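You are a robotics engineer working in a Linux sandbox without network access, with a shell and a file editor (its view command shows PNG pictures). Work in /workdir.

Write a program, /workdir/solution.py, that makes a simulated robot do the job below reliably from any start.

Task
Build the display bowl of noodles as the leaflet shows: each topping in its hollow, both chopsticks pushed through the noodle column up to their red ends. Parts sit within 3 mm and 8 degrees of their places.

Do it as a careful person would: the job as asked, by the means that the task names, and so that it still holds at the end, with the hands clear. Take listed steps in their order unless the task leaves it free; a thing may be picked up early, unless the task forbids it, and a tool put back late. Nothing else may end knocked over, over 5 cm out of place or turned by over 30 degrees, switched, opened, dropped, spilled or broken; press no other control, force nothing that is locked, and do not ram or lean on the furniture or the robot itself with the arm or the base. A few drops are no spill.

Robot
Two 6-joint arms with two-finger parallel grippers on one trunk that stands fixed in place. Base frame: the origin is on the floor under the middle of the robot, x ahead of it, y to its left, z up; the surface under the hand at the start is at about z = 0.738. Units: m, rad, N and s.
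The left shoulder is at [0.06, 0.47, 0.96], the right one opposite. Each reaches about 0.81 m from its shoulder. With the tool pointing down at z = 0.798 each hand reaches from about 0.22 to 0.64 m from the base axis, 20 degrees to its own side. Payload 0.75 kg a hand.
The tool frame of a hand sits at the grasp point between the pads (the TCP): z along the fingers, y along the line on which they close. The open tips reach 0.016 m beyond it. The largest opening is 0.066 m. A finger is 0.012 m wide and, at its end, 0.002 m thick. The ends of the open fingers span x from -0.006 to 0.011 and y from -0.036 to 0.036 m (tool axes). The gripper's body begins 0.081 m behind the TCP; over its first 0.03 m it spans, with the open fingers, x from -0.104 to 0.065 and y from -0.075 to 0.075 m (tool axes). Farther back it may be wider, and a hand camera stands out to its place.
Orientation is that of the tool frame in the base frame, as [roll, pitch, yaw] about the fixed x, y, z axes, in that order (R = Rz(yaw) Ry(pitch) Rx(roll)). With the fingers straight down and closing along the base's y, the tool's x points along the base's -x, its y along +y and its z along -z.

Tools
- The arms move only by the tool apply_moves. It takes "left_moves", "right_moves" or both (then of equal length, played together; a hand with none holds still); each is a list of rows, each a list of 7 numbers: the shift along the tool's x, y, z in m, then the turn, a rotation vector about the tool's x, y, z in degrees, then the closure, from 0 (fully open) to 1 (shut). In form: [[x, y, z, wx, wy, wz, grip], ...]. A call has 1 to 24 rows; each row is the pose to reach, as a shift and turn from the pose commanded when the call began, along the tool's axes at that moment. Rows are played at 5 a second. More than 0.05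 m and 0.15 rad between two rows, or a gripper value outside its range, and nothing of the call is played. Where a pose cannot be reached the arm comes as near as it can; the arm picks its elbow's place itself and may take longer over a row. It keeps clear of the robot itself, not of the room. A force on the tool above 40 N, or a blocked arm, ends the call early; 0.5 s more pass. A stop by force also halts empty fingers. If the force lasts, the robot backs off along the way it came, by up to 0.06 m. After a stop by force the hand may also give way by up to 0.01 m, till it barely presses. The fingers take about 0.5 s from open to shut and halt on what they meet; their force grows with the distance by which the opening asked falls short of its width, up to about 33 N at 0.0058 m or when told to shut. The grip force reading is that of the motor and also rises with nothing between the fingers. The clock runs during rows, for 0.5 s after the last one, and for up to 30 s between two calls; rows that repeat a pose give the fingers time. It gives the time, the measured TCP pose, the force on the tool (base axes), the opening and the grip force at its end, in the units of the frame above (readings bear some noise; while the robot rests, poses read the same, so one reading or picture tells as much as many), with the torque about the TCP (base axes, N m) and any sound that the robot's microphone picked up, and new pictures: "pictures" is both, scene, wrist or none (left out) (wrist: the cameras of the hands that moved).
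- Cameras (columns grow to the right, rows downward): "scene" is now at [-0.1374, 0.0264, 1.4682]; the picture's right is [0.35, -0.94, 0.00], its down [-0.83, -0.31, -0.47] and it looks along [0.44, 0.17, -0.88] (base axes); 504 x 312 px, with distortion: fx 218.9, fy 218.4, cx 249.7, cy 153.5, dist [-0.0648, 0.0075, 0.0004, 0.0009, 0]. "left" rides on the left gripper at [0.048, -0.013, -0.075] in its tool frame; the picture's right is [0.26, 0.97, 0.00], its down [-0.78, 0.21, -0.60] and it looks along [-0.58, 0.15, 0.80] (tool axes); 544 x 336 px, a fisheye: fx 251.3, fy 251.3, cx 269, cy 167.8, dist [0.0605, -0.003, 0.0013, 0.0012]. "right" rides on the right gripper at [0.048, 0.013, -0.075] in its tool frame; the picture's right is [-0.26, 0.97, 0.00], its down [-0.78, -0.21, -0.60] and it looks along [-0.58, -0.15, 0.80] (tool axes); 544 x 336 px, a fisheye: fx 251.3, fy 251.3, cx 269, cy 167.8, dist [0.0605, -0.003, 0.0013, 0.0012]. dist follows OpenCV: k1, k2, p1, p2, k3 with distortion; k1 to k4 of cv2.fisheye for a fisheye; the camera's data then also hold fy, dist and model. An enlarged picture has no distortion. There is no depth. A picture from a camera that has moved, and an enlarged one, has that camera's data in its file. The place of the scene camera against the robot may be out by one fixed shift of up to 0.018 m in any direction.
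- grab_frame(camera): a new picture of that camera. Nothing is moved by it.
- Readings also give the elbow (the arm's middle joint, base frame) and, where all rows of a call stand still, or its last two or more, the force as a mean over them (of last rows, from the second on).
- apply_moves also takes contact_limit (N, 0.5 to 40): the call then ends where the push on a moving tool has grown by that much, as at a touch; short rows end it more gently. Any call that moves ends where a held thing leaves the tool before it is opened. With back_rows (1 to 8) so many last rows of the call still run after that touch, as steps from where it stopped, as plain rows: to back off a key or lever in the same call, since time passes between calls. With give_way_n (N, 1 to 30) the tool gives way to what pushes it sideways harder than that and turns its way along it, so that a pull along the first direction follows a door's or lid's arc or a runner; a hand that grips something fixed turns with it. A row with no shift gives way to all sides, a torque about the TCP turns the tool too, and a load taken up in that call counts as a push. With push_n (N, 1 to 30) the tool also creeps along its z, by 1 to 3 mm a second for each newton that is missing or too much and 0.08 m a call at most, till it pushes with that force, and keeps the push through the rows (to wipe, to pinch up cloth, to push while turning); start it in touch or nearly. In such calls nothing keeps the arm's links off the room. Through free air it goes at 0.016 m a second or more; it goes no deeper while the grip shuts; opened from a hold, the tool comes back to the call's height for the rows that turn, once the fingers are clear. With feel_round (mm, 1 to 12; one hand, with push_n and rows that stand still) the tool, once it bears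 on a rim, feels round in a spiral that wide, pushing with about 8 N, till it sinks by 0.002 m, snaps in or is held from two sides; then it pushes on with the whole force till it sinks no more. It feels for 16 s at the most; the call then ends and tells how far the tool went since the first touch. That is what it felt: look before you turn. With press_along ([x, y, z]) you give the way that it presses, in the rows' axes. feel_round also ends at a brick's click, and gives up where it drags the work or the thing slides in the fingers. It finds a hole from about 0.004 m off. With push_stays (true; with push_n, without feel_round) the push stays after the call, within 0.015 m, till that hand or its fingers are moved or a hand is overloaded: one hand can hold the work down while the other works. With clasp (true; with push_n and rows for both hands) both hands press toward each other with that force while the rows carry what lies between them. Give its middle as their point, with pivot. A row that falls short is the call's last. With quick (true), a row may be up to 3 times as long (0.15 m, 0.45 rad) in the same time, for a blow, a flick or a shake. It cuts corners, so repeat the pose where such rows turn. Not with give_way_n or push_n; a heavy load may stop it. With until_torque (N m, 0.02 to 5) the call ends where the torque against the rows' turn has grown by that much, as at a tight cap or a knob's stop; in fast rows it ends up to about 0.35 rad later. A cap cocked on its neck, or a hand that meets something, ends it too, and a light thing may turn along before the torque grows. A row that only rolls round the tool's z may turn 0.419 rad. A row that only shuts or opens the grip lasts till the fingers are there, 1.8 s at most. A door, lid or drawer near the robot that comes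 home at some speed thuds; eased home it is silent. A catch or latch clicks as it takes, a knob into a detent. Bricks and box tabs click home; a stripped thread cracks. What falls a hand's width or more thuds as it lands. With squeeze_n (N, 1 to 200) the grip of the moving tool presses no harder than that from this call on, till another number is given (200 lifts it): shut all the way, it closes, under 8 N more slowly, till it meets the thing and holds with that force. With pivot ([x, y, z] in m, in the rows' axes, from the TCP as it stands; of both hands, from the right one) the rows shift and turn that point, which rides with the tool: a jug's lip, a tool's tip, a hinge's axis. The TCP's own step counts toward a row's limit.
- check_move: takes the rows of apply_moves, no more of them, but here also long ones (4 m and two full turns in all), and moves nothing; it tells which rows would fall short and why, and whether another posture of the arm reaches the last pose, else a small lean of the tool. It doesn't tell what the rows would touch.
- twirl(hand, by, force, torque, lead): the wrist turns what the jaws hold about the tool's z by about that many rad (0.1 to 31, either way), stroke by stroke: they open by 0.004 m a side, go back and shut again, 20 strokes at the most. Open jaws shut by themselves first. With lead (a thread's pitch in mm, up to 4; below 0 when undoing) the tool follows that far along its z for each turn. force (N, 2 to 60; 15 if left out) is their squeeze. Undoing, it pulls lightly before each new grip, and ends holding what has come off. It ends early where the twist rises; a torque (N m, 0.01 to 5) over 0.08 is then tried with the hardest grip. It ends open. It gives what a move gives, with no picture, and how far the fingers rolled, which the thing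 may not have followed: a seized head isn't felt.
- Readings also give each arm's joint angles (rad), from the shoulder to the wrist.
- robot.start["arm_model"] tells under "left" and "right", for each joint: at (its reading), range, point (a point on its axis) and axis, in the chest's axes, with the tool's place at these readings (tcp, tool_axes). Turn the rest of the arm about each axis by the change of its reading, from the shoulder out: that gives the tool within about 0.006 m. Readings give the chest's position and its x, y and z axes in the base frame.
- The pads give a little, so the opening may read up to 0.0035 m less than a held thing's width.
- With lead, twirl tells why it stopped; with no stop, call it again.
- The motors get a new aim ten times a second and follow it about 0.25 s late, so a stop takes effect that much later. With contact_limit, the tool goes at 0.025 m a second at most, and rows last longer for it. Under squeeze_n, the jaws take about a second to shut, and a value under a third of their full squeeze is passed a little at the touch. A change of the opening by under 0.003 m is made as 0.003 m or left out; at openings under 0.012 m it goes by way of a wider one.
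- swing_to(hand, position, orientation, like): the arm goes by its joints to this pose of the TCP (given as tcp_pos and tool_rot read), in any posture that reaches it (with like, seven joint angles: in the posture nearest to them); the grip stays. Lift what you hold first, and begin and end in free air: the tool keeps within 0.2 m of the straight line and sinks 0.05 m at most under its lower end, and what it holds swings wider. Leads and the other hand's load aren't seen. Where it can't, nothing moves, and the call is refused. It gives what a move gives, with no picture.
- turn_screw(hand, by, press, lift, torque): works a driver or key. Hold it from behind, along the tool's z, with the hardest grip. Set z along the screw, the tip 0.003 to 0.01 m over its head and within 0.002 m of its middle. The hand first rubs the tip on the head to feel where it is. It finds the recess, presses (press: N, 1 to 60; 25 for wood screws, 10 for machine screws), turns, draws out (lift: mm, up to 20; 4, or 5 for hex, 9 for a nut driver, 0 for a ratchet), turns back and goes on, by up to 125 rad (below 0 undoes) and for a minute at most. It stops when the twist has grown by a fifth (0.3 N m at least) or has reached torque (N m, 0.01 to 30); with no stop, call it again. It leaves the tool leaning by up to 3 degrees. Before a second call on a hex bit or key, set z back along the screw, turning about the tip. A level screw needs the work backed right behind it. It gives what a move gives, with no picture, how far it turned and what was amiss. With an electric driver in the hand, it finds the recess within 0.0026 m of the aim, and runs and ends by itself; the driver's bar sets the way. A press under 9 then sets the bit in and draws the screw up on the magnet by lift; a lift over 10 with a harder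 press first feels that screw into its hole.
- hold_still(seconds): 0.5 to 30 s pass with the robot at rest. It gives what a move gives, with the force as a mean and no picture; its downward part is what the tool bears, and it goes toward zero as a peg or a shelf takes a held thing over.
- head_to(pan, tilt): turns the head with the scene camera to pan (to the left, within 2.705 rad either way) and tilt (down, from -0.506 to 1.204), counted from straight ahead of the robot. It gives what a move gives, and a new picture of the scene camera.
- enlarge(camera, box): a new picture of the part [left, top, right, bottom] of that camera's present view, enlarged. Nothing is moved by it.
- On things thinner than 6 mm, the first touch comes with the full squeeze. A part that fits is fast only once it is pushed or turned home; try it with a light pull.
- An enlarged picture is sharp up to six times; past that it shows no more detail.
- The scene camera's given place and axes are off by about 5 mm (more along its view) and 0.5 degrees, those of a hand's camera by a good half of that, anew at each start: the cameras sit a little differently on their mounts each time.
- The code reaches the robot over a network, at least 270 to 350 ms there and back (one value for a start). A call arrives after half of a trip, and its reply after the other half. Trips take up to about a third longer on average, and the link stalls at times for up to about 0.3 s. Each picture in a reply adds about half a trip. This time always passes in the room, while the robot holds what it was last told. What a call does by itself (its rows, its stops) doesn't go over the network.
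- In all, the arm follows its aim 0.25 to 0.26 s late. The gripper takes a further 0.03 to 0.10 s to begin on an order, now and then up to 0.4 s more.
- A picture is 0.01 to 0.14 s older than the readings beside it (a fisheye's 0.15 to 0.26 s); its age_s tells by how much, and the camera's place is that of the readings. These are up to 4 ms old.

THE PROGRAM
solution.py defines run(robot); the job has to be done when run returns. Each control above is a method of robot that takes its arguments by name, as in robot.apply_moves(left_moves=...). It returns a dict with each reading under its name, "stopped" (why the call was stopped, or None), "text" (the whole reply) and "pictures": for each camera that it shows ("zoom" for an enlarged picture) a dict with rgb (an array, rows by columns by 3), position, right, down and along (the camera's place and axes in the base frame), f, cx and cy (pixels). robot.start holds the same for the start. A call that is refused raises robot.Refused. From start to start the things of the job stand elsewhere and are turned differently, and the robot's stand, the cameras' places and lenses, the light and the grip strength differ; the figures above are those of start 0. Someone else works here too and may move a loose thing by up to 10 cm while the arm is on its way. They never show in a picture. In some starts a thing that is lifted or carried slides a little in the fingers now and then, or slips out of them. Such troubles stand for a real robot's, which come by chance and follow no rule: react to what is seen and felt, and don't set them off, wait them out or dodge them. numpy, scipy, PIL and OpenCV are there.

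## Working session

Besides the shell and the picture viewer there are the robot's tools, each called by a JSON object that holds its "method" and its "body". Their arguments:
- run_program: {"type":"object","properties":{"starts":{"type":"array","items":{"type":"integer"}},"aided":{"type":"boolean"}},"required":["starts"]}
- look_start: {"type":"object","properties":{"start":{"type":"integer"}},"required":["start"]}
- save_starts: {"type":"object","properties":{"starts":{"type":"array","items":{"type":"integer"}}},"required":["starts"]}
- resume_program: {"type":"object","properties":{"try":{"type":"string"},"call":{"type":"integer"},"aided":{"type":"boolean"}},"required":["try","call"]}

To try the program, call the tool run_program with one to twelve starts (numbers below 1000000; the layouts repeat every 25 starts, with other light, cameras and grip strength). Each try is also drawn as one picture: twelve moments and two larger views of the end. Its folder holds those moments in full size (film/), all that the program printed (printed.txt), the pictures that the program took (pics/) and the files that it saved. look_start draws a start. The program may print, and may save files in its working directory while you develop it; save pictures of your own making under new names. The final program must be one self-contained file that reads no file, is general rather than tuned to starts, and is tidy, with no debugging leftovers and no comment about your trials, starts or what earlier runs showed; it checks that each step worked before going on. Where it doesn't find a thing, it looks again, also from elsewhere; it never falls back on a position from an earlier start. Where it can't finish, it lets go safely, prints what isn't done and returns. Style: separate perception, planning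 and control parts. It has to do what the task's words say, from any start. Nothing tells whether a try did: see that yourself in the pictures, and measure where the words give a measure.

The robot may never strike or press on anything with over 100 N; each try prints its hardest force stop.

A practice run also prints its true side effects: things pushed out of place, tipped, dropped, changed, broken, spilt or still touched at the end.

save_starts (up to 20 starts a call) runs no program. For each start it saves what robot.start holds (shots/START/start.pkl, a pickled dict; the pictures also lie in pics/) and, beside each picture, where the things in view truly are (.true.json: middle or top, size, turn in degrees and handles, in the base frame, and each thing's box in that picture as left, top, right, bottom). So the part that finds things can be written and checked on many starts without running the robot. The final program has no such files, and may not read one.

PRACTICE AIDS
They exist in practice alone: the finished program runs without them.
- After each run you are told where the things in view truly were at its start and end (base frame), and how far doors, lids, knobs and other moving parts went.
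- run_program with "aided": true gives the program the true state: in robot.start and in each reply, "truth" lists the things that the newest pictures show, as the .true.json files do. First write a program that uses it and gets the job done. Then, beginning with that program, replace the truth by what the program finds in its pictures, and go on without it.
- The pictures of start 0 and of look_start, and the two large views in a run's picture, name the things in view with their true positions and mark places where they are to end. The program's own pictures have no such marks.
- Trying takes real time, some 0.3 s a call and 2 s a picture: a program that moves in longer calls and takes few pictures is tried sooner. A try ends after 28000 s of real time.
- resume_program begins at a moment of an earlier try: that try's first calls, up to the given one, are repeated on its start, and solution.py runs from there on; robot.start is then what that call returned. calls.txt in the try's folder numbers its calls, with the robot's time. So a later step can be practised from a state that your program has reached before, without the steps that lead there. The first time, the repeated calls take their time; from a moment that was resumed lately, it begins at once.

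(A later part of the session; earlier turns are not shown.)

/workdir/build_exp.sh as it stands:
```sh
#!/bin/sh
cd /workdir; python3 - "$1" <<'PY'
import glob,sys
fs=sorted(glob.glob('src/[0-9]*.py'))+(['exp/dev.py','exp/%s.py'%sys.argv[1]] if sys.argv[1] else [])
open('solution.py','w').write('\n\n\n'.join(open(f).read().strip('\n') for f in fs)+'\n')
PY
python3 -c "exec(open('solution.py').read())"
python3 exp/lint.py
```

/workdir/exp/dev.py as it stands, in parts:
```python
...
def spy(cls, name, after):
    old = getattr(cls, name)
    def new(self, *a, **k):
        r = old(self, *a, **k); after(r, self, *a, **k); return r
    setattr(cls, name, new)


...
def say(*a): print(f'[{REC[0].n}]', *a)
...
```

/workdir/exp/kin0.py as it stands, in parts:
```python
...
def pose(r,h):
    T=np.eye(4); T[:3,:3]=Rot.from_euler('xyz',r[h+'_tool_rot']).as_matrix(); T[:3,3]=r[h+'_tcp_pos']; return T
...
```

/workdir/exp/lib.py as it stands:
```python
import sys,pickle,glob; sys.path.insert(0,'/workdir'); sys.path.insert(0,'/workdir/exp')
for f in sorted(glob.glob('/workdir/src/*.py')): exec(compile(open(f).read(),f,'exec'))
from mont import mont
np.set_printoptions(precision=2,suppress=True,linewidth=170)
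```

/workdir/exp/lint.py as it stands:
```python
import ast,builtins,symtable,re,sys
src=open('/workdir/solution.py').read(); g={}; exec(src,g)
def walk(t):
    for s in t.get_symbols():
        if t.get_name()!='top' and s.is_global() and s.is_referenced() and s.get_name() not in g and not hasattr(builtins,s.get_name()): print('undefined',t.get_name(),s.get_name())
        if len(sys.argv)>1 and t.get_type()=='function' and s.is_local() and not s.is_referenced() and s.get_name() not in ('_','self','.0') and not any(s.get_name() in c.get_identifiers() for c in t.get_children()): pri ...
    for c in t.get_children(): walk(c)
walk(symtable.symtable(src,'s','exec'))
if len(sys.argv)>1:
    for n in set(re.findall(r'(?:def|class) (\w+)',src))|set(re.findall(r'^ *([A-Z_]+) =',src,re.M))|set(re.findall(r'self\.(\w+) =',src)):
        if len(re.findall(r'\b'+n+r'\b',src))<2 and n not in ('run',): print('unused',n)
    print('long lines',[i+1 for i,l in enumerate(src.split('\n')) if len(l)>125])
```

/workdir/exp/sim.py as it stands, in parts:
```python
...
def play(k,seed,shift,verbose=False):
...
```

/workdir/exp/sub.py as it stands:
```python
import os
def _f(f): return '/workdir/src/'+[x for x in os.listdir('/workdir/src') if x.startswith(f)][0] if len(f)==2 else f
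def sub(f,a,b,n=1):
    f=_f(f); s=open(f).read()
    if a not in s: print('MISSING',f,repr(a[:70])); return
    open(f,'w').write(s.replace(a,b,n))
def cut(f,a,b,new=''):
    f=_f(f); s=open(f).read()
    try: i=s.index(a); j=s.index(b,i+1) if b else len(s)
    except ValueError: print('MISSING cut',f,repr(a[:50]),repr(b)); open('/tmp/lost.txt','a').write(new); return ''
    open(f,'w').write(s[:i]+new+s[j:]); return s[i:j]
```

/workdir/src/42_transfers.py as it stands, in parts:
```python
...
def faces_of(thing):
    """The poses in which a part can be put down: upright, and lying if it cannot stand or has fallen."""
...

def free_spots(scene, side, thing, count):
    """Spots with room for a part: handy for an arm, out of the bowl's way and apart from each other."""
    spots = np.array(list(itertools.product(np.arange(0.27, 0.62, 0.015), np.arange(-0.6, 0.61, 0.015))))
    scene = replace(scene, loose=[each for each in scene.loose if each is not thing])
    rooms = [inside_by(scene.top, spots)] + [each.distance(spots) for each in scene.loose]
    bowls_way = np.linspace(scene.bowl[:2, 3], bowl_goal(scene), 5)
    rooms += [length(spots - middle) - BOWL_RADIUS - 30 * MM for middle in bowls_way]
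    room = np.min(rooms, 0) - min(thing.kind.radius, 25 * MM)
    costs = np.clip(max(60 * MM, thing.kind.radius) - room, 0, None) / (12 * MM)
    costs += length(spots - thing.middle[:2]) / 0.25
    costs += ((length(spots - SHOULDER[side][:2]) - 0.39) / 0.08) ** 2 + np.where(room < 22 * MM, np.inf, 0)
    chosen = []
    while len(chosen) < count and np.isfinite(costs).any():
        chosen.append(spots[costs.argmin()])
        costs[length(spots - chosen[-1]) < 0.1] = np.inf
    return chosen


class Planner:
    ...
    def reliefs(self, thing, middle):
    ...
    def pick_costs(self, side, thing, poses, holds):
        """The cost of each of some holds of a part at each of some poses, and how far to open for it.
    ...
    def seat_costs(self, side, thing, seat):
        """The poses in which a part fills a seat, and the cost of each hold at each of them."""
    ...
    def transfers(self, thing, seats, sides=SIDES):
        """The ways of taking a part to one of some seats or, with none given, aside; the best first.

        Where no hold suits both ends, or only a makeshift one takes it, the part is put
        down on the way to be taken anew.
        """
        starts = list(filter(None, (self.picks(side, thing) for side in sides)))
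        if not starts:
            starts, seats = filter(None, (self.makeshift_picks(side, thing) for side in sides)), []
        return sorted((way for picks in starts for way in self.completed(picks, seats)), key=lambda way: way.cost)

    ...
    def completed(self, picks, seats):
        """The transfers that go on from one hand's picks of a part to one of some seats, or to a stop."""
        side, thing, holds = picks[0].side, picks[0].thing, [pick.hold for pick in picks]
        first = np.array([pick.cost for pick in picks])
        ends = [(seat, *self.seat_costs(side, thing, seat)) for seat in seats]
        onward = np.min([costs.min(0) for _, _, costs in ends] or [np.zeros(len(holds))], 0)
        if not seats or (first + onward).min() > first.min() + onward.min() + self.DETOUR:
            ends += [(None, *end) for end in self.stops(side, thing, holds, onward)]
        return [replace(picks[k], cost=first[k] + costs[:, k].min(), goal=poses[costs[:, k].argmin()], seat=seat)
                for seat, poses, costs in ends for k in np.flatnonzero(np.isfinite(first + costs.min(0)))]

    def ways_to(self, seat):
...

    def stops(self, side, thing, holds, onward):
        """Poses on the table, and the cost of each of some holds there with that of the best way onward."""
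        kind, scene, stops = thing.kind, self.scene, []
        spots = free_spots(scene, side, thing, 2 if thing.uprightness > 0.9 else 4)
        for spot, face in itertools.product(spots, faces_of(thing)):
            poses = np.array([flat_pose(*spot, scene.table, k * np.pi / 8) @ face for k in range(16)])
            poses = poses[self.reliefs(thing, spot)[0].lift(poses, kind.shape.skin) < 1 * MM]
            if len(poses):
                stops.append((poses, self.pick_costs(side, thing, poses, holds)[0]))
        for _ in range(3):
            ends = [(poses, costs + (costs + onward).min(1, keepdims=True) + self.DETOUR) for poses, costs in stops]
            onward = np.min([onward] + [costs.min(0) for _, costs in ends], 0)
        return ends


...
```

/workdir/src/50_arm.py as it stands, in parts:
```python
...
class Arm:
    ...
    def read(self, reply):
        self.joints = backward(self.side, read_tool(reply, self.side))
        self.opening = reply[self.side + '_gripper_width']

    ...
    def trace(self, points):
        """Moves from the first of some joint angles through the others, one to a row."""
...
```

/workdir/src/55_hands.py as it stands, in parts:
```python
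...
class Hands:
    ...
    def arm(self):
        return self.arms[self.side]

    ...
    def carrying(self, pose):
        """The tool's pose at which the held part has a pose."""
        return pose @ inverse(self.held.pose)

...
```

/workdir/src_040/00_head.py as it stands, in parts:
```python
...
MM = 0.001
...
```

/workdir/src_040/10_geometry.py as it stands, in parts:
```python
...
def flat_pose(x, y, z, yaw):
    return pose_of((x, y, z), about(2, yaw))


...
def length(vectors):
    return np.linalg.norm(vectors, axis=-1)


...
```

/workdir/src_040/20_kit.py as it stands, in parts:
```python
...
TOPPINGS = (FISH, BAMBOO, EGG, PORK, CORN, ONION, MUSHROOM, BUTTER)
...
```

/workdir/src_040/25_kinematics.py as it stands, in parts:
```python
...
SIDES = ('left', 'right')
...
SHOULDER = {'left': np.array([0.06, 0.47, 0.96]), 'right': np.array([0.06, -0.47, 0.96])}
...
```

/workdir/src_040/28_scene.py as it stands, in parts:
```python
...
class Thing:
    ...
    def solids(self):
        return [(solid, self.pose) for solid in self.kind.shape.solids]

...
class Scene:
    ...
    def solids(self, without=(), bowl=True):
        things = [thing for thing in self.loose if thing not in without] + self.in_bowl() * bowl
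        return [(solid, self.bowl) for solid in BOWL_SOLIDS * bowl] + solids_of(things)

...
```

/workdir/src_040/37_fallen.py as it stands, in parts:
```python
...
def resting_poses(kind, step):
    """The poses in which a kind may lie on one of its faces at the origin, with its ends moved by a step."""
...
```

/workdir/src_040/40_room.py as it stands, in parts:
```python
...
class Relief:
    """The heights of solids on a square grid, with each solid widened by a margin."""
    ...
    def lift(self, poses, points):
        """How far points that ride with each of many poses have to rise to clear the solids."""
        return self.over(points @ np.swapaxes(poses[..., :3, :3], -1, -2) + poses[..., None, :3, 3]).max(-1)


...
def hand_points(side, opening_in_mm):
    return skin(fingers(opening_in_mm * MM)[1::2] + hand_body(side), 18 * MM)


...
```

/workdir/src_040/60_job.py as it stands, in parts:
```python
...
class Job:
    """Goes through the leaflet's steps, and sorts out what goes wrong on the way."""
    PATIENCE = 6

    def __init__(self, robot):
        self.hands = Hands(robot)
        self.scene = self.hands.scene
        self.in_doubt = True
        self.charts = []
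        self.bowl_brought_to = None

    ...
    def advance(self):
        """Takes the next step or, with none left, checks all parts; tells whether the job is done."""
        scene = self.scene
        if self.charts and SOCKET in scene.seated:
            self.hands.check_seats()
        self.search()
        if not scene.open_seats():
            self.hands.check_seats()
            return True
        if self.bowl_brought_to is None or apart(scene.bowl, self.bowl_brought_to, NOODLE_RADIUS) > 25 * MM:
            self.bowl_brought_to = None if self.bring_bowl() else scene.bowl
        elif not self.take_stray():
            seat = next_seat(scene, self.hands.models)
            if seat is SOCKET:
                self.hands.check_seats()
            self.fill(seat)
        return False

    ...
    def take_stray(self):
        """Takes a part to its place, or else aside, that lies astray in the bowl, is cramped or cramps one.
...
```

```bash
cd /workdir; python3 - <<'E'
import glob,pickle,numpy as np
for f in sorted(glob.glob('runs/0[234]*/trace.txt')):
    if int(f[5:8]) not in (27,29,30,35,40): continue
    L=open(f).read().splitlines()
    for i,l in enumerate(L):
        if 'is not where it was' in l:
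            kind=l.split('the ')[1].split(' is')[0]
            a=[x for x in L[:i] if 'MOVE '+kind in x][-1:]; b=[x for x in L[i:] if 'MOVE '+kind in x][:2]
            print(f[5:16],' / '.join(' '.join(x.split()[2:-3]) for x in a+b))
E
wc -l /tmp/s2.txt
```

```text
027_start1/ spring onion right (542.8 / spring onion right (600.0
027_start19 pork slice left (255.2 / pork slice left (228.3 / pork slice left (201.8
027_start3/ seaweed sheet left (615.9 / seaweed sheet left (626.9 / seaweed sheet left (624.2
027_start9/ egg half left (366.5 / egg half left (286.6 / egg half left (726.4
029_start28 spring onion right (486.9 / spring onion right (488.3 / spring onion right (443.0
029_start29 fish cake right (684.3 / fish cake right (728.9 / fish cake right (729.9
029_start29 mushroom left (441.2 / mushroom left (436.2 / mushroom left (437.1
029_start31 
029_start33 bamboo shoot right (311.9 / bamboo shoot right (232.5 / bamboo shoot right (552.1
029_start36 chopstick right (346.8 / chopstick right (611.8 / chopstick right (611.8
030_start37 egg half left (315.3 -3.1) [] / egg half left (367.9 50.9) [] / egg half left (480.0 405.7) [5]
030_start39 egg half left (682.5 406.8) [4]
030_start41 egg half left (406.6 360.4) [4] / egg half left (329.0 424.4) [4]
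035_start59 butter cube right (285.7 38.0) [] / butter cube left (310.5 84.7) [] / butter cube left (421.0 241.0) [15]
040_start20 chopstick right (558.9 -95.2) [] / chopstick right (587.1 -96.8) [16] / chopstick right (371.9 -242.8) [17]
040_start70 bamboo shoot right (349.2 -295.1) [2] / bamboo shoot right (347.7 -202.8) [2] / bamboo shoot right (688.4 -108.7) [3]
24 /tmp/s2.txt
```

```bash
cd /workdir; export OMP_NUM_THREADS=1 OPENBLAS_NUM_THREADS=1; python3 - <<'E'
exec(open('/workdir/exp/sub.py').read())
sub('42','''def free_spots(scene, side, thing, count):
    """Spots with room for a part: handy for an arm, out of''','''def free_spots(scene, sides, thing, count):
    """Spots with room for a part: handy for some arms, out of''')
sub('42','''    costs += ((length(spots - SHOULDER[side][:2]) - 0.39) / 0.08) ** 2 + np.where(room < 22 * MM, np.inf, 0)
''','''    reach = np.max([length(spots - SHOULDER[side][:2]) for side in sides], 0)
    costs += ((reach - 0.39) / 0.08) ** 2 + np.where(room < 22 * MM, np.inf, 0)
''')
sub('42','''        Where no hold suits both ends, or only a makeshift one takes it, the part is put
        down on the way to be taken anew.
''','''        Where no hand or no hold suits both ends, or only a makeshift hold takes it, the part
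        is put down on the way to be taken anew.
''')
sub('42','''self.stops(side, thing, holds, onward)]
''','''self.stops(side, thing, holds, onward)]
        if thing.kind in TOPPINGS and onward.min() > self.DETOUR:
            ends += [(None, *end) for end in self.handovers(side, thing, holds, seats)]
''')
cut('42','    def stops(self','        for _ in range(3):','''    def resting_poses(self, sides, thing, count):
        """For each of so many free spots and each face of a part, the poses in which it can be put down."""
        for spot, face in itertools.product(free_spots(self.scene, sides, thing, count), faces_of(thing)):
            poses = np.array([flat_pose(*spot, self.scene.table, k * np.pi / 8) @ face for k in range(16)])
            poses = poses[self.reliefs(thing, spot)[0].lift(poses, thing.kind.shape.skin) < 1 * MM]
            if len(poses):
                yield poses

    def handovers(self, side, thing, holds, seats):
        """Poses on the table, and the cost of each of some holds there with that of the other hand's way to a seat."""
        other, = set(SIDES) - {side}
        onward = np.min([self.seat_costs(other, thing, seat)[1].min(0) for seat in seats], 0)
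        for poses in self.resting_poses(SIDES, thing, 3):
            down, up = (self.pick_costs(each, thing, poses, holds)[0] for each in (side, other))
            yield poses, down + (up + onward).min(1, keepdims=True) + self.DETOUR

    def stops(self, side, thing, holds, onward):
        """Poses on the table, and the cost of each of some holds there with that of the same hand's way onward."""
        stops = [(poses, self.pick_costs(side, thing, poses, holds)[0])
                 for poses in self.resting_poses([side], thing, 2 if thing.uprightness > 0.9 else 4)]
''')
E
grep -n "free_spots" src/*.py; ./build_exp.sh ""; (for s in 4 5 6 7 8 9 ; do python3 exp/sim.py $s 0 69 44 ; done) > /tmp/s1.txt 2>&1 & (for s in 10 11 12 13 14 15; do python3 exp/sim.py $s 0 69 44 ; done) > /tmp/s2.txt 2>&1; wait; cat /tmp/s1.txt /tmp/s2.txt | awk 'NF>13 || $3!="ok"' | cut -c1-200
```

```text
src/42_transfers.py:138:def free_spots(scene, sides, thing, count):
src/42_transfers.py:282:        for spot, face in itertools.product(free_spots(self.scene, sides, thing, count), faces_of(thing)):
```

```bash
cd /workdir; export OMP_NUM_THREADS=1 OPENBLAS_NUM_THREADS=1; python3 - <<'E'
exec(open('/workdir/exp/sub.py').read())
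sub('60','''        elif not self.take_stray():
''','''        if self.bowl_brought_to is not None and not self.take_stray():
''')
sub('60','PATIENCE = 6','PATIENCE = 9')
E
./build_exp.sh ""; cp /tmp/s1.txt /tmp/s1_19.txt; python3 exp/sim.py 1 0 $(cat exp/L) > /tmp/s1.txt 2>&1 & python3 - <<'E'
__name__='x'
exec(open('/workdir/exp/sim.py').read())
play(44,5,0,True)
E
python3 exp/sim.py 4 1 $(cat exp/L) > /tmp/s2.txt 2>&1; wait; cat /tmp/s1.txt | awk '{printf "%s:%s%s ", $2,$3,$5}'; echo; grep -v "again 0" /tmp/s2.txt | cut -c1-220
```

```text
44
19
ok

moves 25 again 0 bowl
[0.32 0.11]
-73
14s
bamboo r stop c5.0 tilt0 camdn w15-0 h9 q1=0.861 ()
bamboo r stop c5.0 tilt0 camdn w15-0 h9 q1=0.694 ()
fish l stop c9.1 tilt10 camup w29-0 h9 q1=0.374 ()
sweetcorn l stop c8.3 tilt10 camup w41-0 h9 q1=0.483 ()
drag ()
drag ()
bamboo r seat c3.8 tilt40 camup w15-0 h11 q1=0.875 (1.106,)
bamboo r stop c5.2 tilt0 camdn w15-0 h9 q1=0.410 ()
bamboo l seat c0.2 tilt10 camup w15-0 h9 q1=1.077 (0.528,)
fish l seat c0.0 tilt0 camup w29-0 h9 q1=0.951 (0.485,)
fish l seat c0.0 tilt0 camdn w29-0 h9 q1=0.388 (0.373,)
pork l seat c0.2 tilt10 camup w49-0 h9 q1=0.365 (0.464,)
pork l seat c0.8 tilt10 camup w49-0 h9 q1=0.252 (0.365,)
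pork l seat c1.0 tilt20 camup w49-0 h10 q1=0.319 (0.371,)
egg l seat c0.0 tilt0 camup w36-0 h9 q1=0.486 (0.679,)
egg l seat c0.2 tilt10 camup w36-0 h10 q1=0.336 (0.515,)
spring r seat c2.1 tilt20 camdn w32-0 h10 q1=0.652 (0.995,)
mushroom l seat c0.0 tilt0 camup w35-0 h9 q1=0.429 (0.367,)
sweetcorn l seat c0.0 tilt0 camdn w41-0 h9 q1=0.434 (0.717,)
butter l seat c0.6 tilt10 camdn w16-0 h10 q1=1.058 (0.603,)
seaweed l seat c0.0 tilt0 camdn w4-0 h34 q1=0.512 (0.494,)
seaweed l seat c0.0 tilt0 camdn w4-0 h34 q1=0.524 (0.614,)
noodle r seat c4.2 tilt50 camup w36-0 h66 q1=0.766 (0.919,)
chopstick r seat c3.8 tilt30 camdn w8-0 h3 q1=0.984 ()
chopstick r seat c3.8 tilt30 camdn w8-0 h3 q1=0.831 ()
0:ok22 1:ok22 2:ok19 3:ok22 4:ok22 5:ok22 6:ok22 7:ok20 8:ok18 9:ok23 10:ok22 11:ok18 12:ok24 13:ok26 14:ok19 15:ok24 16:ok21 17:ok22 18:ok23 19:ok24 21:ok23 22:ok23 23:ok25 24:ok26 
65 15 ok fish cake -> [0.59 0.04] moves 27 again 2 bowl [0.35 0.04] -77 28s
24 24 ok mushroom -> [0.48 0.32] moves 27 again 1 bowl [0.37 0.02] -83 25s sweetcorn r stop c21.1 tilt51 camdn w42-1 h9 q1=1.197 ()
```

```bash
cd /workdir; export OMP_NUM_THREADS=1 OPENBLAS_NUM_THREADS=1; cat >> exp/dev.py <<'E'
spy(Hands, 'has_room', lambda r, h, pose: say('  room', r, round(Relief(h.scene.solids(), h.scene.table, pose[:3, 3], 0.28, 4 * MM, 2 * MM).lift(h.carrying(pose), hand_points(h.side, round(h.arm.opening / MM))) * 1e3)))
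E
timeout 560 python3 exp/mock.py 17 | tail -4 | cut -c1-200; grep room /tmp/mock/trace.txt | awk '{printf "%s ", $4}'; ./build_exp.sh x4
```

```text
[455]   threaded 0.90 (0.0 0.0 0.0 0.0 0.0 0.0)
Done: all parts sit in their places.
real {'swing_to': (2, 0), 'head_to': (1, 0), 'hold_still': (1, 0), 'grab_framescene': (2, 0), 'enlargescene': (30, 0), 'apply_moves': (327, 0), 'enlargeleft': (51, 0), 'enlargeright': (42, 0)} cpu 44 
Done: all parts sit in their places.;  calls 456 t 765 real 43
-34 -37 -37 -32 -17 -32 -32 -30 -23 -22 -32 -20 -18 left 0.90 w -22 0.90 -18 -33 -36 -39 0.90 -61 0.90 
```

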